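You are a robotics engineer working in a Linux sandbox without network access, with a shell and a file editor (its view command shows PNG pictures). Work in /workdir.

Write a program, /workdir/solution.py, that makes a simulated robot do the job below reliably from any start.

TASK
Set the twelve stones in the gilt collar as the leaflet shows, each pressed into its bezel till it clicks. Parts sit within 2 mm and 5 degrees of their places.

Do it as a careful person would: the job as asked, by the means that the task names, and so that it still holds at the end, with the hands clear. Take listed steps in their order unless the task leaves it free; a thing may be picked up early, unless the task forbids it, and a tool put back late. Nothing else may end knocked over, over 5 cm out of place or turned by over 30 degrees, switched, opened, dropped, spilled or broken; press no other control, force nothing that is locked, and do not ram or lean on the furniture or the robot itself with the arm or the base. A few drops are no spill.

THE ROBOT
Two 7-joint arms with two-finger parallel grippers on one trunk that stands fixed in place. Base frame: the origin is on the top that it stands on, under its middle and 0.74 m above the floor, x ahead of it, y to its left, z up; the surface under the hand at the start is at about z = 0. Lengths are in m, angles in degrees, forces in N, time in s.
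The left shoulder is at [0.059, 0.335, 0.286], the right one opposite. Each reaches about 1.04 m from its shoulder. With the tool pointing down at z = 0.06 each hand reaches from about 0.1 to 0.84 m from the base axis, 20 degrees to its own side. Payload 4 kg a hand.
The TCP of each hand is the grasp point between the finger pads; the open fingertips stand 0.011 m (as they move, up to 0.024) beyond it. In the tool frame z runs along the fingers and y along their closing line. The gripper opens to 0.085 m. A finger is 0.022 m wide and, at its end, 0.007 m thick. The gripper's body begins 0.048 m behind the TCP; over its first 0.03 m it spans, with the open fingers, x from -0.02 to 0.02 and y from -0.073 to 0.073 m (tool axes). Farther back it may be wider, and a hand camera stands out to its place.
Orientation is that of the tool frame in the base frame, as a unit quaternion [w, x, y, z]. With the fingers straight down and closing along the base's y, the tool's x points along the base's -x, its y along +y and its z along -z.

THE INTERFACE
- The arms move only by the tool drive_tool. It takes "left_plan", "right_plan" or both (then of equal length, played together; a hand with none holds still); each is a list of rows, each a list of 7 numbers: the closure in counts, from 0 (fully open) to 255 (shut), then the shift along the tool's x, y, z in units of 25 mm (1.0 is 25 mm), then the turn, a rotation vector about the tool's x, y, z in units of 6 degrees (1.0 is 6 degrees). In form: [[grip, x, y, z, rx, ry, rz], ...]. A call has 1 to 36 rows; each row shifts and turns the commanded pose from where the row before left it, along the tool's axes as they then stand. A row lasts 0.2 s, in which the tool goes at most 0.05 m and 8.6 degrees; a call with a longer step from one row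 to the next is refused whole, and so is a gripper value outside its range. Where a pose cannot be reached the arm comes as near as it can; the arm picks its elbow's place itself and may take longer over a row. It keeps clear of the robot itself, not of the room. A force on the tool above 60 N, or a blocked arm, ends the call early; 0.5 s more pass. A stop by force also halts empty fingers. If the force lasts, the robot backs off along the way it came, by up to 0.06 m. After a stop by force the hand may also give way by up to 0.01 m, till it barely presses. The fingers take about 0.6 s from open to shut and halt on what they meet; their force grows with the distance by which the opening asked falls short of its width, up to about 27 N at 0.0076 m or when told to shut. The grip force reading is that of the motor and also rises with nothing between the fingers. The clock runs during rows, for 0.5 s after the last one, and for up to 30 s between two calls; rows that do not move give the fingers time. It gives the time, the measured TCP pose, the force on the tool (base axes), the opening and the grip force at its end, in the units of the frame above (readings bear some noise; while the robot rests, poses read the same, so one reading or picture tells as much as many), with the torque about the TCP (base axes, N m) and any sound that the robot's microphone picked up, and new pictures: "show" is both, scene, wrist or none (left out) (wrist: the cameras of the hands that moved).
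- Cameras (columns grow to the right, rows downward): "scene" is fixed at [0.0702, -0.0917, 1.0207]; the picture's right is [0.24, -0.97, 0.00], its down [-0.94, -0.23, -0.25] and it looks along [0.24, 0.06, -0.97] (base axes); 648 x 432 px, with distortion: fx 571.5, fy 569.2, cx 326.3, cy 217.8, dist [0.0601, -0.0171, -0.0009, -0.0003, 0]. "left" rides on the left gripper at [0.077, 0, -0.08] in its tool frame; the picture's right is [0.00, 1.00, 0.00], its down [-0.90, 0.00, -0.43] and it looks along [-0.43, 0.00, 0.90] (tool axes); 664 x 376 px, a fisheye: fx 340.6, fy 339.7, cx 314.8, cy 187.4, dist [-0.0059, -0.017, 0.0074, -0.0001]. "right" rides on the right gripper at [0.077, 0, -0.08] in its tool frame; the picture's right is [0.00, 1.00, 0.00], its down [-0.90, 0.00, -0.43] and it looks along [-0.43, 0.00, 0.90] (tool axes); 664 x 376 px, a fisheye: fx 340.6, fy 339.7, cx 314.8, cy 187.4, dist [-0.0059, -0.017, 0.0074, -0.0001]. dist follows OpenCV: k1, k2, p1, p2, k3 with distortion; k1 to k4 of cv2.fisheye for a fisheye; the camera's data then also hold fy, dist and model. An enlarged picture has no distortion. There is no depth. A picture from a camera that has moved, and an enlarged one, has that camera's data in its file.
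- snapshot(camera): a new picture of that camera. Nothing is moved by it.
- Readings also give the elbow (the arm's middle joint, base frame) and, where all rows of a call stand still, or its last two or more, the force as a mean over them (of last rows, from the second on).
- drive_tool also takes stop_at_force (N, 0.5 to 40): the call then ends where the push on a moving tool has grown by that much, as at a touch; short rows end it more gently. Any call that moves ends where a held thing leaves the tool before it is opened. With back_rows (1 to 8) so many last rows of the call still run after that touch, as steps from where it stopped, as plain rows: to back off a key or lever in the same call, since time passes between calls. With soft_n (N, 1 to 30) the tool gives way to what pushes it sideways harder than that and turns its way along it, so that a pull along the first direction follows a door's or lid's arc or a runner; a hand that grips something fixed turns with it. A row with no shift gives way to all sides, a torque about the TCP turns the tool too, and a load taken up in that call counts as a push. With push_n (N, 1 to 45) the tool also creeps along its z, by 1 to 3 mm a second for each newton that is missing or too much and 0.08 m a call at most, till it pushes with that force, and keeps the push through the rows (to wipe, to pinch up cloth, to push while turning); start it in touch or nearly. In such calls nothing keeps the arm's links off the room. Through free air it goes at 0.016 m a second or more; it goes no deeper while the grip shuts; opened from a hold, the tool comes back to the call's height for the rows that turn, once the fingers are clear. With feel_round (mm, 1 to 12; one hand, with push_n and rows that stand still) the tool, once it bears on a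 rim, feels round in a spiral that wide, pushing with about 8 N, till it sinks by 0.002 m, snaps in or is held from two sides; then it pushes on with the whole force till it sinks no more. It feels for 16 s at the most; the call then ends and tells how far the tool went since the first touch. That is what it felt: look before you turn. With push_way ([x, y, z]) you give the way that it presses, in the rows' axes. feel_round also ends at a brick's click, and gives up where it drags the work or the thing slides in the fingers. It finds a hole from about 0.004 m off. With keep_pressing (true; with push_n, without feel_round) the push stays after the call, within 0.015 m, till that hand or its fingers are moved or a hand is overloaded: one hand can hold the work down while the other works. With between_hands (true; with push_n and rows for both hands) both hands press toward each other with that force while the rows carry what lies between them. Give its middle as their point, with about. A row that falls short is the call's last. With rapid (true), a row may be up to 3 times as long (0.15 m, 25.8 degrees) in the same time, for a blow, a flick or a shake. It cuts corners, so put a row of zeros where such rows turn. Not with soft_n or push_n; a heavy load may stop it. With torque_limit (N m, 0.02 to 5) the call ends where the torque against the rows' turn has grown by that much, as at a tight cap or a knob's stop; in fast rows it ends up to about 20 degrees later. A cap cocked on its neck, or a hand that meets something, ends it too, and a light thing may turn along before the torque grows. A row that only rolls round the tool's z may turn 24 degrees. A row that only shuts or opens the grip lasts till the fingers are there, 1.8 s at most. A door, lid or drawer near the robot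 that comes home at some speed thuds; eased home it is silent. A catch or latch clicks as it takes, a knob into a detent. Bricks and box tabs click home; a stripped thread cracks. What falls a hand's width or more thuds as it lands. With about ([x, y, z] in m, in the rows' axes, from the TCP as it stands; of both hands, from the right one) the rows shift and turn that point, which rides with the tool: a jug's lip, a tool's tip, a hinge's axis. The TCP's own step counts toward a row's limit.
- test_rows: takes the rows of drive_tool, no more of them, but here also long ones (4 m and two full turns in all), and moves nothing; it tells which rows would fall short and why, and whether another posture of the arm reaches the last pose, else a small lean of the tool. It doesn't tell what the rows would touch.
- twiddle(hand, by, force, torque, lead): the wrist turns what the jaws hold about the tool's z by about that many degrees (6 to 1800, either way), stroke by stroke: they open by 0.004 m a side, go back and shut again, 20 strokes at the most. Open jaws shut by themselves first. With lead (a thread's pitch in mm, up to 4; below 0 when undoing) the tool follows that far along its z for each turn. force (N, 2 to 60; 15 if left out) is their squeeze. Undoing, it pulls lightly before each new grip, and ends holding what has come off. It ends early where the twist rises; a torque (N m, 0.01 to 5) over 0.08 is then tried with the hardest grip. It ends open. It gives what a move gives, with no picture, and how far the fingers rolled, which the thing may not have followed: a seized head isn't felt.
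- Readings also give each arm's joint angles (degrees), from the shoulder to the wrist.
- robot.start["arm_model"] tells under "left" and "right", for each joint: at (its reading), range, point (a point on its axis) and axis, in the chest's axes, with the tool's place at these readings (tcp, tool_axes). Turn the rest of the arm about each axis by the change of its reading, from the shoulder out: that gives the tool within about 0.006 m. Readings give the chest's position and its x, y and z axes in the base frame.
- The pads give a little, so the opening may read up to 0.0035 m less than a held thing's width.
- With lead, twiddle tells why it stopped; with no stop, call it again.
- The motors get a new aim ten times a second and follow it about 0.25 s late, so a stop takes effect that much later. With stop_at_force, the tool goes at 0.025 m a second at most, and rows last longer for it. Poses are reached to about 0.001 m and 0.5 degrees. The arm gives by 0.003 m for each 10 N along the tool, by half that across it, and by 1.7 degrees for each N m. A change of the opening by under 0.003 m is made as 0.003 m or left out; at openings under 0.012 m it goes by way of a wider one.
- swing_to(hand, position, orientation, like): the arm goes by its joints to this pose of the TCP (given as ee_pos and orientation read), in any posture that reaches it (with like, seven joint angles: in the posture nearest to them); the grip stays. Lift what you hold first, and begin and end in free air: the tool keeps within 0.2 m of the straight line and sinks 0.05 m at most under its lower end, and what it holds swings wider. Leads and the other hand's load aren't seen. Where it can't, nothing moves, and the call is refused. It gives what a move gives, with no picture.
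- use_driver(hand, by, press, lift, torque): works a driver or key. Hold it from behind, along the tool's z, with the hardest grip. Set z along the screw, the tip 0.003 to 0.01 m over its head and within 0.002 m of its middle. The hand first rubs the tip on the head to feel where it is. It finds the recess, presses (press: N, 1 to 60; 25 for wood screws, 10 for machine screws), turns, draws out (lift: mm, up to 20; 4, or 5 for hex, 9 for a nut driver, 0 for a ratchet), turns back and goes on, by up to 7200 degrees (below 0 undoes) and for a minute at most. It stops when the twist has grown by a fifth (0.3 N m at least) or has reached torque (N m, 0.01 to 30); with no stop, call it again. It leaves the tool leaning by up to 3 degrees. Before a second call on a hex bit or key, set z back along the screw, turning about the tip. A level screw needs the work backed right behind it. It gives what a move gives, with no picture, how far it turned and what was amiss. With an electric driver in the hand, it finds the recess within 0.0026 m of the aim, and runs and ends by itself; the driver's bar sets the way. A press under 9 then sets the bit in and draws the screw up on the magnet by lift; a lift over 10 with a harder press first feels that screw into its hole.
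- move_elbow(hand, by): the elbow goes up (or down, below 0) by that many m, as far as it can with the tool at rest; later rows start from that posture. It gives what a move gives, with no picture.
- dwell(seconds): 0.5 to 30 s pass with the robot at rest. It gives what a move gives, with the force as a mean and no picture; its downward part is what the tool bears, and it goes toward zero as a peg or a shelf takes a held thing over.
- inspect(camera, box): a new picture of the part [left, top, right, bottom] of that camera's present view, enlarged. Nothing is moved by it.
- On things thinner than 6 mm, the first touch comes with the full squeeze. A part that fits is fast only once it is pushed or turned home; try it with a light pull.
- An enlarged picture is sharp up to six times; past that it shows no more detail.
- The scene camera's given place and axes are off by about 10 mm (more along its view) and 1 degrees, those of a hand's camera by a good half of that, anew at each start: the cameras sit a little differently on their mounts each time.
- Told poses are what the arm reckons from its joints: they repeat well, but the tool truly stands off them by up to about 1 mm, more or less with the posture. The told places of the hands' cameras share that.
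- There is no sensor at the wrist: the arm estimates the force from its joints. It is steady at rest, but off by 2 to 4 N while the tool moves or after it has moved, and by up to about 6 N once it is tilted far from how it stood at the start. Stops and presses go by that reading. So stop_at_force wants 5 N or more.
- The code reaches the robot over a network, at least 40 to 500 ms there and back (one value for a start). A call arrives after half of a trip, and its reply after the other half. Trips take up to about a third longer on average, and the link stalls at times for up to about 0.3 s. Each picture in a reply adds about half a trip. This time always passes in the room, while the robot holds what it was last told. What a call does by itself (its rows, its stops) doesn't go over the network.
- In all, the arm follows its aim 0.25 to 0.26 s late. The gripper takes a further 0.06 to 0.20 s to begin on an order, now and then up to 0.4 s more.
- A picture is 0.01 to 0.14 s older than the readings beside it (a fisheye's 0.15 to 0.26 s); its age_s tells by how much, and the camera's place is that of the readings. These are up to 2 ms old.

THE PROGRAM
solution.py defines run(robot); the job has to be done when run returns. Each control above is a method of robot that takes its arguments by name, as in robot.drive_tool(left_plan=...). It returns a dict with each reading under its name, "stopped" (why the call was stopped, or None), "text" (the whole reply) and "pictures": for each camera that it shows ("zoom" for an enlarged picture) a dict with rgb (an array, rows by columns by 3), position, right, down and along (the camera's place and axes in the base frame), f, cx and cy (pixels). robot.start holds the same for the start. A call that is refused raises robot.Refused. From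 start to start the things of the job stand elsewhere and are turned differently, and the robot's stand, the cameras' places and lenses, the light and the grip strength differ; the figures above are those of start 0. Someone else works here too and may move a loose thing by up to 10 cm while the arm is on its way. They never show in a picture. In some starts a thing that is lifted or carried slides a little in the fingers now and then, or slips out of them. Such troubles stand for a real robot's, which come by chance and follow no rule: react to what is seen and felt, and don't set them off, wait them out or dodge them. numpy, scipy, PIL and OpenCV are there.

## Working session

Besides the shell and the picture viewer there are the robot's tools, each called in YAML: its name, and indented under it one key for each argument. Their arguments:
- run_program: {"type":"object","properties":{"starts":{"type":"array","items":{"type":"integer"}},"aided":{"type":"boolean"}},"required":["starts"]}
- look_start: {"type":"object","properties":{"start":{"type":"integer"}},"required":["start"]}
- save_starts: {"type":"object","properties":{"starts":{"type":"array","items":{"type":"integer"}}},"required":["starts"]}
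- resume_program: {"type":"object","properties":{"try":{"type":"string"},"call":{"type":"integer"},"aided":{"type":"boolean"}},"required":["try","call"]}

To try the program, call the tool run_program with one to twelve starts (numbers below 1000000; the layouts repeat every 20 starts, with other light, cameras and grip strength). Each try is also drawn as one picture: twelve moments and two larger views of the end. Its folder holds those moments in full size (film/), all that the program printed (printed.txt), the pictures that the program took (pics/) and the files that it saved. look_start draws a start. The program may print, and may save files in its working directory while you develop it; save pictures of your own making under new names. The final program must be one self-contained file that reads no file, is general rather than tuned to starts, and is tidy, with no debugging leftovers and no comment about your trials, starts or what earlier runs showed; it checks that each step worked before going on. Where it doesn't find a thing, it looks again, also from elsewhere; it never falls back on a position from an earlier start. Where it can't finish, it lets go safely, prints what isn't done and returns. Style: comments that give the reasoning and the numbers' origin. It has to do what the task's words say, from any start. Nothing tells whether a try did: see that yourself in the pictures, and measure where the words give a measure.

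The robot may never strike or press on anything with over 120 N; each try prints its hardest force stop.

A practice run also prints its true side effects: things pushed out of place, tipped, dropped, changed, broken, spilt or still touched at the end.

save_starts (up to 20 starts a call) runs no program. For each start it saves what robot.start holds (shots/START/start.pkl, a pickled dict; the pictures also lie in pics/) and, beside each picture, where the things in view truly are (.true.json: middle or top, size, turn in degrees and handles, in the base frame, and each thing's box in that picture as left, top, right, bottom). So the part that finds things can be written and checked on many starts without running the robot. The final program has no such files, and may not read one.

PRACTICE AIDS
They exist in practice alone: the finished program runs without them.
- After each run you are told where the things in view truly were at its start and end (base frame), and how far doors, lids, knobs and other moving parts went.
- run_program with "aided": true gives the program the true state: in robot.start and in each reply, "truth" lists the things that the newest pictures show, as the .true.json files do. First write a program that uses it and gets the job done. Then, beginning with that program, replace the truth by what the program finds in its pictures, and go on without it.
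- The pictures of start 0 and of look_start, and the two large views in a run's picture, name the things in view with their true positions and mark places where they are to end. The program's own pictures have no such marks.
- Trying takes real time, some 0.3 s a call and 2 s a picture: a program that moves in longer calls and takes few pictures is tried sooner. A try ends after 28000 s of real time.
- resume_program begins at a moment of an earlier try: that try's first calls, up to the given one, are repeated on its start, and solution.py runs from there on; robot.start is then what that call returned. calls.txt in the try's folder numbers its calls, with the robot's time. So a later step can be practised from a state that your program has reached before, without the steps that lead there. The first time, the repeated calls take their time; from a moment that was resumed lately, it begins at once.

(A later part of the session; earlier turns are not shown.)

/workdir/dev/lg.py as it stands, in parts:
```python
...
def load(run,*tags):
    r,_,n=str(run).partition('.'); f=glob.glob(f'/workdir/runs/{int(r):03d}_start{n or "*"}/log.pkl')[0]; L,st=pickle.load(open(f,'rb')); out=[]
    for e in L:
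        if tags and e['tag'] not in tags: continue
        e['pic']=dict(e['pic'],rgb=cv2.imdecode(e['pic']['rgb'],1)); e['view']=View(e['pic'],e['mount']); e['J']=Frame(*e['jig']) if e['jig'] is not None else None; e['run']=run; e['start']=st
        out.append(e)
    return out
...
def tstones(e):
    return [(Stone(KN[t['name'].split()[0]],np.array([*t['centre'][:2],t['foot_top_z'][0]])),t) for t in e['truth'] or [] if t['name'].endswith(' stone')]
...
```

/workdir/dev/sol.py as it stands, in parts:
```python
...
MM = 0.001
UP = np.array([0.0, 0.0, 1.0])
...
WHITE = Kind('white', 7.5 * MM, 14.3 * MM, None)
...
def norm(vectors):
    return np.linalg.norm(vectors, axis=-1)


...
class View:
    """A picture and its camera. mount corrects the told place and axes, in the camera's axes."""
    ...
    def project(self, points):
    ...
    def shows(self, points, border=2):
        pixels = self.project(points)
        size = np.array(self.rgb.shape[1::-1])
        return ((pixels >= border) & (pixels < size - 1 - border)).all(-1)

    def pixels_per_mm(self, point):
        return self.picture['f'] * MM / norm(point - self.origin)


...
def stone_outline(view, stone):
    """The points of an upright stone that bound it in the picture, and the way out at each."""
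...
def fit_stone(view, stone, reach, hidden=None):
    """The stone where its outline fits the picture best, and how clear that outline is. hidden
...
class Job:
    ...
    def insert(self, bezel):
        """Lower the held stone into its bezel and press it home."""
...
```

```bash
cd /workdir; cat dev/build.py dev/hook.py dev/lg.py dev/sum.sh; cat tmp/t6.py; ls runs shots | head -80
```

```text
import sys,glob
src=''.join(open(f).read() for f in sorted(glob.glob('/workdir/src/p*.py')))
open('/workdir/dev/sol.py','w').write(src)
if len(sys.argv)>1:
    open('/workdir/solution.py','w').write(src+''.join('\n\n'+open('/workdir/dev/'+h).read() for h in sys.argv[1:] if h!='final'))
# ---- development only: logging
import pickle, sys, traceback
np.set_printoptions(precision=4, suppress=True, linewidth=170)
LOG = []; JOB = []
class Proxy:
    def __init__(s, r): s.r = r; s.start = r.start; s.Refused = r.Refused; s.truth = r.start.get('truth'); s.n = 0
    def __getattr__(s, name):
        def call(**k):
            fr = [f.name for f in traceback.extract_stack()[:-1] if f.name not in ('call', 'drive', 'follow', 'run', '_run', 'work', '<module>', 'look', 'look_round')][-3:]
            s.n += 1
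            try: rep = getattr(s.r, name)(**k)
            except s.Refused as e: print(s.n, 'REFUSED', name, fr, e); raise
            if 'truth' in rep:
                s.truth = rep['truth']
                for t in s.truth or []:
                    if t.get('tilt', 0) > 4 and name in ('inspect', 'snapshot'): print('   TILTED', t)
            if name in ('drive_tool', 'swing_to'):
                h = k.get('hand') or ('left' if 'left_plan' in k else 'right')
                o = {a: b for a, b in k.items() if a in ('push_n', 'stop_at_force', 'feel_round')}
                print(s.n, '%.0f' % rep['time_s'], '/'.join(fr), h[0], 'swing' if name == 'swing_to' else len(k[h + '_plan']), o or '', np.array(rep[h + '_ee_pos']), 'F', rep[h + '_ft_force'], 'w', rep[h + '_width'], rep[h + '_finger_force'],
                      'q', np.round(rep[h + '_joint angles']).astype(int).tolist(), 'STOP ' + rep['stopped'] if rep['stopped'] else '', 'HEARD %s' % rep['heard'] if rep.get('heard') else '', flush=True)
                if 'feel_round' in k: print('    ', [l for l in rep['text'].split('\n') if 'fe' in l[:12] or 'touch' in l])
            elif name == 'test_rows' and 'short' in rep['text']: print(s.n, 'TEST', rep['text'][:300])
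            return rep
        return call
_look = Hand.look
def look(s, box=None):
    v = _look(s, box); j = JOB[0]
    fr = [f.name for f in traceback.extract_stack()[:-1] if f.name != 'look_round'][-1]
    pic = dict(v.picture); pic['rgb'] = cv2.imencode('.png', pic['rgb'])[1]
    p, R = s.measured()
    LOG.append(dict(n=s.robot.n, tag=fr, hand=s.name, pic=pic, mount=s.mount.copy(), p=p, R=R.as_matrix(), opening=s.opening, held=j.held, jig=j.jig.values if j.jig else None,
                    leaflet=j.leaflet.values if j.leaflet else None, truth=s.robot.truth, done=len(j.done), loose=[(t.kind.name, t.foot) for t in j.loose],
                    q={h.name: h.angles() for h in j.hands}))
    return v
Hand.look = look
def spy(owner, name, show):
    f = owner[name] if isinstance(owner, dict) else getattr(owner, name)
    def g(*a, **k):
        r = f(*a, **k); print('   >', name, show(r, *a)); return r
    owner.__setitem__(name, g) if isinstance(owner, dict) else setattr(owner, name, g)
G = globals()
spy(G, 'fit_mount', lambda r, *a: (r[0] * 1000, r[1].values, r[2]))
spy(G, 'find_leaflet', lambda r, *a: (r[0].values, r[1]))
spy(G, 'measure_felt', lambda r, *a: r and r[0].mean())
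spy(G, 'fit_bezel', lambda r, *a: ((r[0] - a[2])[:2] * 1000, round(r[1], 2), 'held', JOB[0].held * 1000))
spy(Job, 'stones_in', lambda r, *a: [(t.kind.name, (t.foot * 1000).round().astype(int).tolist()) for t in r])
spy(Job, 'choose', lambda r, *a: (r[0].kind.name, r[0].foot, r[1].name))
spy(Job, 'height_of', lambda r, *a: round((r - FLOOR) * 1000, 2))
_run = run
_init = Job.__init__
def init(s, robot): _init(s, robot); JOB.append(s)
Job.__init__ = init
def run(robot):
    try: _run(Proxy(robot))
    finally: pickle.dump((LOG, {k: v for k, v in robot.start.items()}), open('log.pkl', 'wb'))
import sys,pickle,glob; sys.path.insert(0,'/workdir/dev')
from sol import *
np.set_printoptions(precision=3,suppress=True,linewidth=170)
KN={k.name:k for k in KINDS}
def load(run,*tags):
    r,_,n=str(run).partition('.'); f=glob.glob(f'/workdir/runs/{int(r):03d}_start{n or "*"}/log.pkl')[0]; L,st=pickle.load(open(f,'rb')); out=[]
    for e in L:
        if tags and e['tag'] not in tags: continue
        e['pic']=dict(e['pic'],rgb=cv2.imdecode(e['pic']['rgb'],1)); e['view']=View(e['pic'],e['mount']); e['J']=Frame(*e['jig']) if e['jig'] is not None else None; e['run']=run; e['start']=st
        out.append(e)
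    return out
def dots(im,uv,c,r=1.3):
    for u,v in uv:
        if abs(u)<5000 and abs(v)<5000: cv2.circle(im,(int(u*16),int(v*16)),int(r*16),c,-1,cv2.LINE_AA,4)
def text(im,s,y=22,sc=.7):
    cv2.putText(im,s,(4,y),0,sc,(0,0,0),4); cv2.putText(im,s,(4,y),0,sc,(255,255,0),1)
def mont(ims,cols,name='a',size=500,h=None):
    h=h or size
    ims=[cv2.resize(i,(size,h),interpolation=cv2.INTER_AREA) for i in ims]
    while len(ims)%cols: ims.append(ims[0]*0)
    cv2.imwrite(f'/workdir/tmp/{name}.png',np.vstack([np.hstack(ims[i:i+cols]) for i in range(0,len(ims),cols)])[:,:,::-1])
def tstones(e):
    return [(Stone(KN[t['name'].split()[0]],np.array([*t['centre'][:2],t['foot_top_z'][0]])),t) for t in e['truth'] or [] if t['name'].endswith(' stone')]
class FR:
    def __init__(s,st): s.start=st
def job_of(e):
    j=Job(FR(e['start'])); j.jig=e['J']; j.leaflet=Frame(*e['leaflet']) if e['leaflet'] is not None else None; j.done=BEZELS[:e['done']]
    for h in j.hands:
        h.reading=dict(h.reading); h.reading[h.name+'_joint angles']=np.degrees(e['q'][h.name])
        if h.name==e['hand']:
            j.hand=h; h.mount=e['mount']; h.opening=e['opening']; h.reading[h.name+'_ee_pos']=e['p']; h.reading[h.name+'_orientation']=np.roll(Rotation.from_matrix(e['R']).as_quat(),1)
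    j.held=e['held']
    return j
#!/bin/bash
for d in /workdir/runs/$1_start*; do f=$d/printed.txt; echo "== $(basename $d) $(tail -1 $f)"; grep -nE "Trying|TILTED|REFUSED|TEST|Stopped|feel_round|press_on_dome/move|Traceback|Error" $f | cut -c1-${2:-200}; grep -A1 "insert/move.*stop_at" $f | grep height_of | awk '{printf "%s ",$3}'; echo; grep "fit_bezel" $f | sed -E "s/.*\]\), ([0-9.]+), 'held.*/\1/" | tr '\n' ' '; echo;  grep "HEARD" $f | grep -o "push_n': [0-9]*\|HEARD.*" | sed "s/push_n': //; s/HEARD snap/s/" | tr '\n' ' '; echo; done
import sys,time; sys.path.insert(0,'/workdir/dev')
from lg import *
tp=[];fp=[];miss=[];t0=time.time();n=0
def crop(e,st,txt):
    v=e['view']; im=v.rgb.copy(); dots(im,v.project(stone_outline(v,st)[0])[::4],(255,0,255),.6); c=v.project(st.foot+.008*UP); h=int(22*v.pixels_per_mm(st.foot))
    im=cv2.resize(cv2.getRectSubPix(im,(2*h,2*h),tuple(c.astype(float))),(160,160)); text(im,txt,14,.38); return im
for run in sys.argv[1:]:
  for e in load(run,'look_from','look_again'):
    if e['truth'] is None: continue
    j=job_of(e); v=e['view']; n+=1
    if e['tag']=='look_from': mid,half=v.origin,.3
    else: mid,half=v.origin+v.axes[:,2]*v.origin[2]/-v.axes[2,2],.07
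    j.debug=[]; found=j.stones_in(v,mid,half)
    T=[(s,t) for s,t in tstones(e) if not any(norm(j.seat(b)-s.foot)<.006 for b in j.done)]
    best={}
    for st,sc in j.debug:
        m=[i for i,(s,t) in enumerate(T) if s.kind is st.kind and norm((s.foot-st.foot)[:2])<.009]
        if m:
            if sc>best.get(m[0],(-1,))[0]: best[m[0]]=(sc,st)
        elif sc>.2 and (co:=contrast(v,st))>(.35 if st.foot[2] or st.kind is not WHITE else .05): fp.append((sc,crop(e,st,'%s %d %s %.2f %.2f'%(run,e['n'],st.kind.name[0],sc,co)),co))
    room=j.fixtures(j.hand)
    for i,(s,t) in enumerate(T):
        pts=stone_outline(v,s)[0]; vis=(v.shows(pts)&~room.hides(pts,v.origin)&~j.hand.in_own_way(pts,v.origin)).mean()
        if vis<.7 or abs(s.foot-mid)[:2].max()>half-.015: continue
        sc,st=best.get(i,(0,s)); tp.append((sc,crop(e,st,'%s %d %s %.2f %.2f'%(run,e['n'],s.kind.name[0],sc,contrast(v,st))),s.kind.name,e['tag'],norm((st.foot-s.foot)[:2])*1000,contrast(v,st)))
print('sec/pic',(time.time()-t0)/n)
for tag in('look_from','look_again'):
  for k in KN:
    a=np.array([(t[0],t[4],t[5]) for t in tp if t[2]==k and t[3]==tag]); print(tag,k,len(a),np.percentile(a[:,0],[0,5,25,50,100]),'err',np.percentile(a[:,1],[50,95,100]),'contrast',np.percentile(a[:,2],[0,5,50]))
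tp.sort(key=lambda t:t[0]); fp.sort(key=lambda t:-t[0]); print('fp',len(fp),[round(f[0],2) for f in fp[:30]])
mont([t[1] for t in tp[:36]]+[f[1] for f in fp[:36]],12,'a',160)
runs:
002_start1
003_start0
004_start0
005_start0
006_start0
007_start0
008_start0
009_start1
009_start2
009_start3
009_start4
010_start10
010_start11
010_start12
010_start5
010_start6
010_start7
010_start8
010_start9

shots:
0
1
10
11
12
13
14
15
16
17
18
19
2
3
4
5
6
7
8
9
```

```bash
cd /workdir; for s in 5 6 7 8 9 10 11 12; do echo "== $s"; grep -E "fit_mount|measure_felt" runs/010_start$s/printed.txt | cut -c1-170 | head -20; grep fit_bezel runs/010_start$s/printed.txt | cut -c1-130; done 2>&1 | sed 's/array//g; s/  */ /g' | head -230
```

```text
== 5
 > measure_felt 1.0
 > fit_mount (([ 0.0001, 0.3914, -1.3547, 4.5902, -10.3439, -1.484 ]), ([ 0.3857, -0.0115, -0.2481]), 0.1560401958206194)
 > measure_felt 1.0
 > fit_mount (([ 2.5528, -1.2758, -1.9394, 4.4123, -11.9386, -3.0261]), ([ 0.384 , -0.0095, -0.1766]), 0.11154623253494811)
 > measure_felt 1.0
 > fit_mount (([ 2.3392, -1.5909, -1.8677, 3.0947, -10.5993, -5.0299]), ([ 0.3842, -0.0094, -0.0054]), 0.17559061240742466)
 > measure_felt 0.9583333333333334
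 > fit_mount (([ 2.2269, -1.9413, -1.8225, 2.2429, -10.4937, -4.9687]), ([ 0.3841, -0.0094, 0.0004]), 0.18036479306129694)
 > measure_felt 0.9166666666666666
 > fit_mount (([-0.0009, -0.1501, 1.7692, 3.8269, -7.5777, -0.4134]), ([ 0.3835, -0.0032, -0.1665]), 0.12709811895608816)
 > measure_felt 1.0
 > fit_mount (([-6.366 , -0.1984, 1.7391, 4.987 , -8.8918, -1.9031]), ([ 0.3831, -0.01 , -0.1154]), 0.1274220124150961)
 > measure_felt 0.9895833333333334
 > fit_mount (([-6.2266, -0.4811, 1.5224, 4.2865, -8.3515, -4.0359]), ([ 0.3831, -0.0097, 0.004 ]), 0.20230523919489907)
 > measure_felt 1.0
 > fit_mount (([ -5.4582, -0.4784, 1.4949, 4.2649, -10.5453, 2.1886]), ([ 0.3832, -0.0096, -0.3718]), 0.23699628035088766)
 > fit_bezel (([-0.9, 0. ]), 0.72, 'held', ([ 0.5833, -0.1671, 28.4988]))
 > fit_bezel (([-2.25, -0.15]), 0.58, 'held', ([ 0.6437, -0.3995, 29.7019]))
 > fit_bezel (([-0.05, 0.15]), 0.57, 'held', ([-0.2562, -0.2357, 28.6985]))
 > fit_bezel (([-3.4, 0.2]), 0.58, 'held', ([ 0.8877, -0.0341, 29.1 ]))
 > fit_bezel (([0.85, 1.1 ]), 0.71, 'held', ([ 0.8029, 0.0004, 29.6962]))
 > fit_bezel (([-4.8, -0.1]), 0.71, 'held', ([ 0.4454, -0.0977, 29.2994]))
 > fit_bezel (([1.6, 0.1]), 0.69, 'held', ([-0.0897, -0.0422, 29.8 ]))
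 > fit_bezel (([-4.7 , 2.45]), 0.63, 'held', ([-0.3138, 0.4469, 29.3971]))
 > fit_bezel (([-3.15, 3.45]), 0.74, 'held', ([ 0.5355, 0.8709, 29.0984]))
 > fit_bezel (([-1.1, 3.2]), 0.73, 'held', ([ 0.6119, 0.651 , 29.4956]))
 > fit_bezel (([0.85, 2.05]), 0.72, 'held', ([ 0.3718, -0.7368, 29.4985]))
 > fit_bezel (([0.6, 1.5]), 0.71, 'held', ([ 0.5639, -0.1799, 29.297 ]))
== 6
 > measure_felt 0.9270833333333334
 > fit_mount (([ 0.0014, 0.0605, -0.6722, 8.2003, 0.8027, 0.0806]), ([ 0.3788, -0.0583, -0.8927]), 0.1441106056298901)
 > measure_felt 0.96875
 > fit_mount (([-2.1716, 2.3453, -1.1561, 1.7332, 1.7875, 2.5321]), ([ 0.3831, -0.0601, -0.9697]), 0.35851428406010344)
 > measure_felt 0.9895833333333334
 > fit_mount (([ -3.3678, 2.3747, -1.3147, 1.7361, 9.5086, -25.1693]), ([ 0.3835, -0.0594, 0.6507]), 0.4002384871123126)
 > measure_felt 0.9270833333333334
 > fit_mount (([ -4.221 , 3.0728, -1.419 , 3.6718, 11.574 , -29.3851]), ([ 0.3834, -0.0596, 0.9234]), 0.3776132653338555)
 > measure_felt 1.0
 > fit_mount (([-0.0118, -0.2582, 5.3319, -4.0226, -3.5719, -0.3007]), ([ 0.3795, -0.0598, -0.0455]), 0.14250543216067546)
 > measure_felt 1.0
 > fit_mount (([ 0.1115, 2.8691, 5.5003, -3.4271, -3.8213, -5.7053]), ([ 0.3825, -0.0597, 0.2167]), 0.16539237803054177)
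 > measure_felt 1.0
 > fit_mount (([ -2.032 , 2.0224, 5.5693, -8.5489, 0.965 , -12.0111]), ([ 0.3835, -0.0601, 0.6756]), 0.4197970743040439)
 > measure_felt 0.9479166666666666
 > fit_mount (([ -2.878 , 2.5646, 5.7948, -6.8502, 3.0192, -20.737 ]), ([ 0.3838, -0.0603, 1.1382]), 0.5243723664493574)
 > fit_bezel (([0.25, 1.25]), 0.74, 'held', ([-0.0496, -0.2383, 28.4957]))
 > fit_bezel (([0.2, 0.7]), 0.54, 'held', ([ 0.0871, -0.2348, 28.4 ]))
 > fit_bezel (([0.5 , 2.35]), 0.7, 'held', ([-0.5255, -0.972 , 29.402 ]))
 > fit_bezel (([-0.1, 0.2]), 0.64, 'held', ([ 0.8976, -0.3171, 29.4999]))
 > fit_bezel (([1.05, 2.1 ]), 0.71, 'held', ([ 0.9857, -1.5215, 30.3011]))
 > fit_bezel (([ 0.2, -0.6]), 0.71, 'held', ([ 2.1636, 0.0345, 29.8972]))
 > fit_bezel (([-0.75, 1.9 ]), 0.73, 'held', ([ 0.4803, -1.2483, 29.7027]))
 > fit_bezel (([-1.1 , 1.15]), 0.71, 'held', ([-0.5308, -0.763 , 29.9004]))
 > fit_bezel (([-1.5, 1.5]), 0.68, 'held', ([ 0.337 , -0.763 , 30.6993]))
 > fit_bezel (([-1.1, 3. ]), 0.71, 'held', ([ 0.9032, -1.0557, 29.8991]))
 > fit_bezel (([-0.2 , 3.05]), 0.73, 'held', ([ 1.5386, -0.9787, 29.3974]))
 > fit_bezel (([-0.85, 2.9 ]), 0.66, 'held', ([-0.0079, -1.517 , 30.001 ]))
== 7
 > measure_felt 1.0
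 > fit_mount (([-0.0128, -0.9055, 7.4111, -0.2125, -3.205 , -0.8545]), ([ 0.3802, -0.0128, -0.5245]), 0.1393741568716088)
 > measure_felt 1.0
 > fit_mount (([ 2.6077, 1.7141, 7.9539, -1.715 , -1.8186, 0.4844]), ([ 0.3834, -0.0098, -0.5866]), 0.3026204082585093)
 > measure_felt 1.0
 > fit_mount (([ 6.9885, 2.0621, 8.3164, -5.1554, -16.1255, 29.6163]), ([ 0.3847, -0.0102, -2.4668]), 0.4626114746841412)
 > measure_felt 1.0
 > fit_mount (([ 6.9545, 2.4357, 7.7749, -4.0645, -15.8947, 26.917 ]), ([ 0.3847, -0.0102, -2.2749]), 0.6566192754721638)
 > measure_felt 1.0
 > fit_mount (([ 0.0061, 0.7204, -3.4264, 12.7623, -8.9306, -1.3807]), ([ 0.3863, -0.0093, -0.3872]), 0.14231372426695632)
 > measure_felt 1.0
 > fit_mount (([-0.7501, 0.1027, -3.8225, 14.1293, -9.303 , -2.46 ]), ([ 0.3851, -0.0101, -0.3863]), 0.1457316361189595)
 > measure_felt 0.9895833333333334
 > fit_mount (([-0.4546, 1.7056, -4.0099, 20.4405, -6.9734, -6.5984]), ([ 0.3843, -0.0092, -0.1099]), 0.47890008468849826)
 > measure_felt 0.9375
 > fit_mount (([-0.3986, 0.5609, -4.0455, 17.4429, -6.6845, -7.1083]), ([ 0.3841, -0.0092, -0.0838]), 0.4024428514360893)
 > fit_bezel (([-0.15, -5.85]), 0.74, 'held', ([-0.7253, 2.8803, 29.109 ]))
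 > fit_bezel (([ 3.3, -2.9]), 0.61, 'held', ([-1.8719, 2.7876, 28.6988]))
 > fit_bezel (([ 0.6 , -4.05]), 0.67, 'held', ([ 0.2011, 3.2318, 28.5969]))
 > fit_bezel (([5.5, 0.6]), 0.71, 'held', ([-1.8356, 2.8214, 29.6001]))
 > fit_bezel (([-2.3, -4.2]), 0.7, 'held', ([ 1.159 , 2.6167, 29.196 ]))
 > fit_bezel (([ 2.65, -3.8 ]), 0.67, 'held', ([ 0.3593, 2.2679, 28.3997]))
 > fit_bezel (([-2.65, -3.65]), 0.69, 'held', ([ 0.9365, 2.385 , 29.3107]))
 > fit_bezel (([ 2.5, -6. ]), 0.06, 'held', ([-0.6483, 2.6001, 30.291 ]))
 > fit_bezel (([ 0.05, -3.9 ]), 0.58, 'held', ([-0.354 , 2.55 , 29.3899]))
 > fit_bezel (([-1.6 , -3.85]), 0.65, 'held', ([-0.1199, 2.3094, 29.2975]))
 > fit_bezel (([-1. , -5.95]), 0.72, 'held', ([ 1.088 , 2.9459, 29.3156]))
 > fit_bezel (([-1.35, -4.65]), 0.69, 'held', ([-0.3125, 2.9221, 29.3917]))
 > fit_bezel (([-0.35, 0.65]), 0.69, 'held', ([ 1.1604, -0.1146, 30.2074]))
== 8
 > measure_felt 0.96875
 > fit_mount (([ 0.0037, -0.2024, 2.7556, 1.5157, 2.0997, 0.1912]), ([ 0.3822, -0.0128, -0.0129]), 0.1566519591206377)
 > measure_felt 1.0
 > fit_mount (([ 2.0723, 1.7177, 2.6182, -1.2655, 0.9683, 1.1177]), ([ 0.385 , -0.0111, -0.0978]), 0.23388699034857424)
 > measure_felt 1.0
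 > fit_mount (([ -1.2457, -0.1139, 2.4232, -2.4237, 14.5037, -42.2875]), ([ 0.3838, -0.0097, 2.3227]), 0.53982654792342)
 > measure_felt 0.9583333333333334
 > fit_mount (([ 0.3419, -0.6413, 2.4785, -3.2771, 10.2653, -33.0616]), ([ 0.3837, -0.0093, 1.8388]), 0.568168793960921)
 > measure_felt 1.0
 > fit_mount (([ 0.005 , 0.2816, -0.9287, -12.8563, 3.8726, 0.9724]), ([ 0.3859, -0.0092, -0.0816]), 0.14144498534796834)
 > measure_felt 1.0
 > fit_mount (([ -2.8249, -2.1603, -1.8908, -13.8078, 4.8556, 0.9417]), ([ 0.3837, -0.0118, -0.1153]), 0.18862566657356158)
 > measure_felt 1.0
 > fit_mount (([ -4.0235, -0.7107, -1.8944, -10.2164, 11.4896, -16.712 ]), ([ 0.3838, -0.011 , 0.9303]), 0.36334840685223335)
 > measure_felt 0.9479166666666666
 > fit_mount (([ -2.2564, -0.8246, -2.0535, -11.157 , 6.5653, -4.0647]), ([ 0.3837, -0.0106, 0.1715]), 0.39071124233759813)
 > fit_bezel (([-1.45, 0.4 ]), 0.72, 'held', ([ 0.0603, 0.2915, 29.1998]))
 > fit_bezel (([-2.4, 1. ]), 0.58, 'held', ([ 0.7486, -0.0088, 29.7019]))
 > fit_bezel (([-1.4, 0.4]), 0.69, 'held', ([-0.8292, 0.039 , 29.2007]))
 > fit_bezel (([-2.65, 0.3 ]), 0.6, 'held', ([ 0.02 , 0.1063, 29.3958]))
 > fit_bezel (([0.35, 0.95]), 0.73, 'held', ([ 0.4234, -0.5303, 29.2972]))
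 > fit_bezel (([-2.75, -1.05]), 0.69, 'held', ([ 0.4257, -0.5765, 29.1029]))
 > fit_bezel (([1.75, 1.15]), 0.72, 'held', ([ 1.3424, -0.7487, 29.1008]))
 > fit_bezel (([-3.65, 3.8 ]), 0.55, 'held', ([ 1.4455, -0.7712, 29.9073]))
 > fit_bezel (([-3.75, 4.25]), 0.7, 'held', ([ 0.6365, 0.0984, 29.8992]))
 > fit_bezel (([-1.6, 4.5]), 0.72, 'held', ([ 0.1071, -0.55 , 29.2996]))
 > fit_bezel (([0.35, 4.05]), 0.69, 'held', ([-0.1798, -1.2 , 29.6054]))
 > fit_bezel (([2.85, 2.8 ]), 0.69, 'held', ([-0.8429, -0.7185, 30.0921]))
== 9
 > measure_felt 1.0
 > fit_mount (([-0.0094, -0.9372, 7.9626, 7.9017, 7.0721, 1.3612]), ([ 0.3816, -0.0581, -0.0715]), 0.10150859236827348)
 > measure_felt 1.0
 > fit_mount (([-2.314 , 1.026 , 8.3776, 7.2952, 7.7776, 3.9333]), ([ 0.3838, -0.0602, -0.2103]), 0.20061316133542725)
 > measure_felt 1.0
 > fit_mount (([-2.1925, 0.5206, 8.5922, 4.8364, 8.4702, 3.0895]), ([ 0.3842, -0.06 , -0.124 ]), 0.27940010660592096)
 > measure_felt 0.9583333333333334
 > fit_mount (([-2.3024, 0.7273, 8.5809, 5.3946, 8.7701, 2.1446]), ([ 0.3842, -0.06 , -0.062 ]), 0.23450142722796688)
 > measure_felt 0.53125
 > fit_mount (([-0.0003, 0.247 , -4.7689, 0.1565, 0.559 , 0.0539]), ([ 0.3909, -0.0698, -0.1452]), 0.0385215986480014)
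 > measure_felt 0.4895833333333333
 > fit_mount (([-10.6588, -7.8922, -6.0642, 0.0132, 2.0134, 1.4369]), ([ 0.3829, -0.0801, -0.237 ]), 0.09828348849333257)
 > measure_felt 0.5416666666666666
 > fit_mount (([ 1.0125, -0.1571, 13.8197, -0.5382, 5.3532, -7.1727]), ([ 0.3838, -0.0601, 0.2482]), 0.13542964043085698)
 > measure_felt 0.9895833333333334
 > fit_mount (([ 1.8843, -0.6603, 14.1068, -2.302 , 2.9214, -2.381 ]), ([ 0.3838, -0.0599, -0.0578]), 0.16326953534676036)
 > fit_bezel (([-0.4, 0.1]), 0.71, 'held', ([ 1.1049, 0.3353, 28.7041]))
 > fit_bezel (([-1.05, -0.1 ]), 0.52, 'held', ([-0.346 , -0.1875, 28.9004]))
 > fit_bezel (([-1.2, 0.6]), 0.67, 'held', ([-0.6093, 0.6519, 29.501 ]))
 > fit_bezel (([-1.55, 0.45]), 0.6, 'held', ([ 1.8591, 0.3146, 30.0975]))
 > fit_bezel (([-0.95, 0.15]), 0.71, 'held', ([ 0.5379, 1.6251, 29.9953]))
 > fit_bezel (([-1.85, 0.15]), 0.71, 'held', ([ 1.2144, 0.381 , 29.8963]))
 > fit_bezel (([-0.55, 0.7 ]), 0.71, 'held', ([-0.1375, 0.4031, 30.0983]))
 > fit_bezel (([-2.2 , 0.15]), 0.71, 'held', ([ 1.0189, 1.1477, 29.2019]))
 > fit_bezel (([-2. , 0.55]), 0.73, 'held', ([ 0.7022, 0.992 , 29.4988]))
 > fit_bezel (([-1.6 , 1.25]), 0.71, 'held', ([ 0.9418, 0.3057, 29.9921]))
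 > fit_bezel (([-1.5, 1.2]), 0.72, 'held', ([ 0.825 , 0.6957, 29.903 ]))
 > fit_bezel (([-0.75, 1.9 ]), 0.6, 'held', ([ 0.2765, 0.6263, 29.3996]))
== 10
 > measure_felt 1.0
 > fit_mount (([ 0.0116, -0.8222, 4.6359, 0.8544, -0.1801, -0.0599]), ([ 0.3371, 0.0422, -0.3899]), 0.12072551396210475)
 > measure_felt 1.0
 > fit_mount (([-2.9242, -4.6054, 4.3386, -0.6147, -0.8033, -1.4665]), ([ 0.3337, 0.039 , -0.2856]), 0.31227424084267885)
 > measure_felt 1.0
 > fit_mount (([ -5.0962, -4.9216, 3.5753, 0.739 , 7.5516, -31.4613]), ([0.3329, 0.0401, 1.4444]), 0.31666418138748176)
 > measure_felt 0.9583333333333334
 > fit_mount (([ -5.1346, -5.1484, 3.725 , 0.6144, 7.7277, -29.548 ]), ([0.3329, 0.0402, 1.3779]), 0.38691182532371016)
 > measure_felt 0.9270833333333334
 > fit_mount (([ 0.0128, 0.2843, -11.1914, 1.361 , -7.2324, -0.3991]), ([ 0.3384, 0.0417, -0.1804]), 0.126436990446351)
 > measure_felt 1.0
 > fit_mount (([ 0.2118, -4.1107, -11.5802, 2.1534, -8.772 , -1.9635]), ([ 0.3338, 0.0412, -0.0902]), 0.11956518514979249)
 > measure_felt 1.0
 > fit_mount (([ -0.1631, -4.3064, -11.6777, 2.0626, -7.3489, -5.6735]), ([0.3336, 0.0414, 0.1185]), 0.13401971203181318)
 > measure_felt 0.96875
 > fit_mount (([ 1.0146, -4.4945, -11.6047, 1.3601, -10.4825, 4.9971]), ([ 0.3338, 0.0416, -0.4977]), 0.2882516060254551)
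 > fit_bezel (([-0.35, 2.5 ]), 0.74, 'held', ([-3.0956, -0.4187, 28.5997]))
 > fit_bezel (([-3.25, 1.05]), 0.64, 'held', ([-0.1624, -0.5165, 29.5984]))
 > fit_bezel (([-0.65, -1.25]), 0.59, 'held', ([ 0.238 , -0.2006, 29.4972]))
 > fit_bezel (([-1.1 , -2.05]), 0.59, 'held', ([-0.7358, -0.001 , 29.4953]))
 > fit_bezel (([-1.1, -0.7]), 0.7, 'held', ([ 0.5937, 0.8833, 29.6014]))
 > fit_bezel (([-2.45, -0.6 ]), 0.66, 'held', ([ 1.0281, -0.7452, 29.6029]))
 > fit_bezel (([2.05, 0.8 ]), 0.72, 'held', ([ 0.5411, -0.6124, 30.9017]))
 > fit_bezel (([-3.55, 1.25]), 0.56, 'held', ([-0.5672, -0.3196, 30.3001]))
 > fit_bezel (([-2.8, 1.8]), 0.61, 'held', ([ 0.8708, -0.2463, 29.3027]))
 > fit_bezel (([0.8, 2.6]), 0.69, 'held', ([ 3.4407, -0.5868, 28.8021]))
 > fit_bezel (([0.8, 2.1]), 0.65, 'held', ([ 0.5611, -0.3514, 29.8013]))
 > fit_bezel (([-3.65, -0.35]), 0.71, 'held', ([ 1.4766, 1.2171, 29.2909]))
== 11
 > measure_felt 0.8958333333333334
 > fit_mount (([ 0.0056, -0.1227, 1.4075, 14.4441, -2.4437, -0.2214]), ([ 0.2829, -0.0074, -0.7918]), 0.12661875222836252)
 > measure_felt 1.0
 > fit_mount (([-1.8393, -0.9538, 1.085 , 15.306 , -5.5639, 0.1382]), ([ 0.2818, -0.0103, -0.7718]), 0.17950086506587895)
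 > measure_felt 1.0
 > fit_mount (([-1.2718, -1.8992, 1.465 , 11.2997, -6.2087, 2.8475]), ([ 0.2822, -0.0101, -0.9521]), 0.29171609838372115)
 > measure_felt 0.9479166666666666
 > fit_mount (([-1.5195, -1.2793, 1.4139, 13.2876, -5.8486, 1.071 ]), ([ 0.2821, -0.0102, -0.8495]), 0.2623135256892536)
 > measure_felt None
 > measure_felt None
 > measure_felt 1.0
 > fit_mount (([-0.0021, -0.0026, 0.6135, 16.1977, 3.5733, 0.0141]), ([ 0.2864, -0.0103, -0.2966]), 0.13053987726324565)
 > measure_felt None
 > measure_felt None
 > measure_felt None
 > measure_felt None
 > measure_felt None
 > measure_felt None
 > measure_felt None
 > measure_felt None
 > fit_bezel (([ 0.1 , -1.85]), 0.75, 'held', ([ 0.5672, 0.2985, 28.7002]))
 > fit_bezel (([ 0.2 , -1.15]), 0.53, 'held', ([ 1.8757, -0.2045, 29.0004]))
 > fit_bezel (([-0.6, -1.8]), 0.66, 'held', ([ 1.1534, 0.1513, 28.798 ]))
 > fit_bezel (([ 0.5, -2.5]), 0.58, 'held', ([ 1.1096, 1.2043, 29.0027]))
 > fit_bezel (([-3.25, -0.8 ]), 0.61, 'held', ([ 2.282 , 0.8993, 29.799 ]))
 > fit_bezel (([ 0.7 , -1.15]), 0.69, 'held', ([ 1.0633, 0.6068, 29.7969]))
 > fit_bezel (([-1.9, -0.5]), 0.71, 'held', ([ 0.0325, 0.4158, 30.0008]))
 > fit_bezel (([-0.2, -1.6]), 0.5, 'held', ([-0.2339, 0.7318, 29.6021]))
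 > fit_bezel (([-0.75, -1.05]), 0.7, 'held', ([ 1.4055, 0.5464, 29.4002]))
 > fit_bezel (([ 0.2, -1.5]), 0.74, 'held', ([-0.6112, 0.3 , 29.6007]))
 > fit_bezel (([-0.6, -1.2]), 0.65, 'held', ([ 1.812 , -0.2037, 29.5969]))
 > fit_bezel (([-1.7, -1.5]), 0.74, 'held', ([-0.1747, -0.4584, 29.298 ]))
== 12
 > measure_felt 0.9166666666666666
 > fit_mount (([-0.0047, 0.7625, -3.7172, 5.6798, 0.4305, 0.1273]), ([ 0.3362, 0.0304, -0.2256]), 0.1319009032154273)
 > measure_felt 1.0
 > fit_mount (([ 9.0729, -1.9622, -4.7325, 6.1415, 1.2811, -0.0407]), ([ 0.3331, 0.0398, -0.199 ]), 0.10761045007353298)
 > measure_felt 0.96875
 > fit_mount (([ 9.2407, -3.0801, -4.7083, 2.1355, 3.0378, -3.1944]), ([ 0.3336, 0.0403, -0.0176]), 0.3954639981978944)
 > measure_felt 0.9895833333333334
 > fit_mount (([ 8.8292, -3.1793, -4.7989, 2.4004, 3.4457, -2.4605]), ([ 0.3333, 0.0403, -0.0293]), 0.33783237266006394)
 > measure_felt 0.9583333333333334
 > fit_mount (([ 0.0017, -0.1666, 2.1078, -1.934 , 0.0896, 0.011 ]), ([ 0.3362, 0.0425, -0.1156]), 0.08858551443067245)
 > measure_felt 1.0
 > fit_mount (([-3.1804, -2.8832, 1.8224, -2.1451, 0.7813, 2.1491]), ([ 0.3336, 0.0396, -0.2465]), 0.1209621151136877)
 > measure_felt 1.0
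 > fit_mount (([-4.1179, -2.6844, 1.6749, -0.2722, 3.0805, -3.0754]), ([0.3331, 0.0396, 0.0467]), 0.19464416297271409)
 > measure_felt 1.0
 > fit_mount (([-3.6004, -2.8475, 1.6949, -1.0811, 1.5365, 2.4894]), ([ 0.3332, 0.0396, -0.2682]), 0.20832291385589094)
 > fit_bezel (([-1.05, 0.25]), 0.73, 'held', ([ 1.4261, 0.3828, 29.3955]))
 > fit_bezel (([ 0.5 , -0.15]), 0.58, 'held', ([ 0.2315, 0.1933, 29.1005]))
 > fit_bezel (([-0.2 , -1.85]), 0.6, 'held', ([-0.4562, -0.156 , 28.9992]))
 > fit_bezel (([ 0.65, -1.35]), 0.6, 'held', ([ 1.2483, 0.5269, 29.5019]))
 > fit_bezel (([ 0.4 , -0.35]), 0.69, 'held', ([ 1.5125, -0.0299, 29.5986]))
```

```bash
cd /workdir; cat > tmp/c1.py <<'E'
import sys; sys.path.insert(0,'/workdir/dev')
from lg import *
# "true" mount from truth stones seen in all pictures of a hand
import pickle
out={}
for run in sys.argv[1:]:
    E=load(run)
    print(run, {t['name'] for e in E for t in e['truth'] or []} if run==sys.argv[1] else '')
    for hand in ('right','left'):
        obs=[]
        for e in E:
            if e['hand']!=hand or e['tag'] not in('look_from','look_again','calibrate') or not e['truth']: continue
            v=e['view']
            for s,t in tstones(e):
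                if s.kind is WHITE or s.foot[2]>.001: continue
                pts=stone_outline(v,s)[0]
                if not v.shows(pts).all(): continue
                st,sc=fit_stone(v,s,12*MM)
                if sc>.55: obs.append((e,s.foot+.008*UP,v.project(st.foot+.008*UP),v.pixels_per_mm(s.foot)))
        if len(obs)<8: continue
        def f(m): return np.concatenate([(View.project(mk(e,m),p)-px)/k for e,p,px,k in obs]+[m[:3]/.02,m[3:]/.04])
        def mk(e,m):
            v=e['view']; o=View.__new__(View); o.picture=v.picture; told=np.array([v.picture['right'],v.picture['down'],v.picture['along']]).T
            o.origin=np.array(v.picture['position'])+told@m[:3]; o.axes=told@Rotation.from_rotvec(m[3:]).as_matrix(); return o
        r=least_squares(f,np.zeros(6),loss='soft_l1',x_scale=.01)
        last=[e for e in E if e['hand']==hand][-1]
        res=r.fun[:-6].reshape(-1,2)
        print(' ',hand,len(obs),'true',r.x*1000,'used',last['mount']*1000,'res',np.percentile(norm(res),[50,90,100]))
        out[run,hand]=r.x
pickle.dump(out,open('/workdir/tmp/mounts.pkl','wb'))
E
python3 tmp/c1.py 10.5 10.6 10.7 10.8 10.9 10.10 10.11 10.12 9.1 9.2 9.3 9.4; python3 -c "
import json;print(json.dumps(json.load(open('/workdir/shots/7/pics/000_scene.true.json')))[:1500])" ; ls shots/7 shots/7/pics
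```

```text
10.5 {'white stone', 'blue stone', 'leaflet', 'brass bell', 'green stone', 'brass finial', 'scrap tray', 'red stone', 'silver fluted bead', 'gilt collar', 'teal stone', 'green bead stock jar'}
  right 25 true [  2.54   -1.461  -3.53    2.036 -11.09   -5.08 ] used [  2.227  -1.941  -1.823   2.243 -10.494  -4.969] res [0.562 0.899 1.048]
10.6 
  right 26 true [ -3.142   4.697  -4.337   8.445   9.326 -11.767] used [ -4.221   3.073  -1.419   3.672  11.574 -29.385] res [0.944 2.208 3.817]
  left 8 true [-2.152  5.129  3.947  0.098 -0.904 -4.738] used [ -2.878   2.565   5.795  -6.85    3.019 -20.737] res [0.782 1.377 1.504]
10.7 
  right 26 true [  1.284   2.62    6.194  -2.353   2.162 -10.678] used [  6.954   2.436   7.775  -4.064 -15.895  26.917] res [0.987 1.919 2.39 ]
10.8 
  right 22 true [ 1.683  1.893 -0.499  1.633  6.74   3.092] used [  0.342  -0.641   2.479  -3.277  10.265 -33.062] res [1.515 3.246 3.351]
  left 15 true [ -1.718  -1.644  -4.012 -15.847   4.854   1.023] used [ -2.256  -0.825  -2.053 -11.157   6.565  -4.065] res [0.982 1.387 1.552]
10.9 
  right 22 true [-2.689  1.541  6.896  5.964  8.295  0.539] used [-2.302  0.727  8.581  5.395  8.77   2.145] res [0.598 1.    1.503]
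10.10 
  right 27 true [-2.78  -5.244  2.965 -0.021  0.872 -6.357] used [ -5.135  -5.148   3.725   0.614   7.728 -29.548] res [0.803 1.469 2.397]
  left 12 true [  0.084  -3.365 -13.26    4.391  -6.162  -6.337] used [  1.015  -4.495 -11.605   1.36  -10.483   4.997] res [0.994 1.897 2.016]
10.11 
  right 32 true [ -2.977  -1.532   0.584  11.301  -1.092 -13.433] used [-1.519 -1.279  1.414 13.288 -5.849  1.071] res [0.933 1.733 2.043]
  left 18 true [ 4.279  2.322 -0.244 15.252 -0.681 -4.513] used [ 2.928  1.386  0.627 13.5    3.373  0.338] res [0.423 1.291 1.465]
10.12 
  right 25 true [ 8.339 -2.628 -6.186  2.917  4.684 -3.314] used [ 8.829 -3.179 -4.799  2.4    3.446 -2.461] res [0.637 1.123 1.256]
9.1 
  right 28 true [-3.935  1.514  2.891  1.37  -5.457  9.567] used [-4.224 -0.43   3.723 -3.17  -5.538 16.48 ] res [0.795 1.869 2.547]
  left 17 true [-0.721 -0.3   -3.054  4.935  2.183 -1.747] used [ -4.443  -1.056  -0.668   3.69   12.976 -36.152] res [1.559 2.354 2.656]
9.2 
  right 29 true [ -4.621  -1.297  -5.086 -11.29    6.865  12.07 ] used [ -2.836  -1.598  -4.112 -11.086   2.524  13.971] res [0.684 1.481 1.824]
9.3 
  right 25 true [  0.708  -9.099   4.01  -11.52   13.177   3.884] used [ -0.984  -9.643   5.242 -12.96   18.275 -11.41 ] res [0.654 1.667 2.021]
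  left 11 true [ 2.628 -0.414 -4.085  5.179 -8.9    2.969] used [  3.778  -1.835  -2.352   1.3   -11.804  11.828] res [1.34  2.013 2.311]
9.4 
  right 24 true [ -5.645   0.157   0.703 -16.756   1.076  -4.572] used [ -5.561   0.444   1.75  -15.798   1.083  -0.806] res [0.616 1.127 1.677]
  left 10 true [-0.01  -7.248 -9.382 -4.822  2.988  3.191] used [-1.334 -8.332 -8.073 -7.374  5.731 -2.231] res [0.575 0.921 1.469]
{"time_s": 0.0, "things": [{"name": "teal stone", "centre": [0.523, -0.255, 0.009], "size": [0.03, 0.03, 0.018], "yaw": -89.0, "tilt": 0, "foot_top_z": [0.0, 0.018], "box": [445, 116, 461, 131]}, {"name": "red stone", "centre": [0.487, -0.205, 0.009], "size": [0.025, 0.025, 0.017], "yaw": -36.0, "tilt": 0, "foot_top_z": [0.0, 0.017], "box": [425, 133, 438, 145]}, {"name": "blue stone", "centre": [0.514, 0.149, 0.008], "size": [0.021, 0.021, 0.016], "yaw": -15.0, "tilt": 0, "foot_top_z": [0.0, 0.016], "box": [262, 123, 272, 134]}, {"name": "green stone", "centre": [0.235, 0.141, 0.008], "size": [0.018, 0.018, 0.015], "yaw": 113.0, "tilt": 0, "foot_top_z": [0.0, 0.015], "box": [263, 249, 273, 258]}, {"name": "red stone", "centre": [0.418, -0.218, 0.009], "size": [0.025, 0.025, 0.017], "yaw": 76.0, "tilt": 0, "foot_top_z": [0.0, 0.017], "box": [433, 161, 446, 174]}, {"name": "blue stone", "centre": [0.384, -0.323, 0.008], "size": [0.021, 0.021, 0.016], "yaw": 53.0, "tilt": 0, "foot_top_z": [0.0, 0.016], "box": [486, 177, 498, 188]}, {"name": "green stone", "centre": [0.368, 0.287, 0.008], "size": [0.018, 0.018, 0.015], "yaw": -75.0, "tilt": 0, "foot_top_z": [0.0, 0.015], "box": [194, 188, 203, 197]}, {"name": "white stone", "centre": [0.42, 0.177, 0.007], "size": [0.015, 0.015, 0.014], "yaw": -111.0, "tilt": 0, "foot_top_z": [0.0, 0.014], "box": [249, 165, 257,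 173]}, {"name": "white stone", "centre": [0.279, 0.146, 0.007], "size": [0.015, 0.015, 0.014], "yaw": -154.0, "tilt": 0
shots/7:
pics
start.pkl

shots/7/pics:
000_left.json
000_left.png
000_left.true.json
000_right.json
000_right.png
000_right.true.json
000_scene.json
000_scene.png
000_scene.true.json
```

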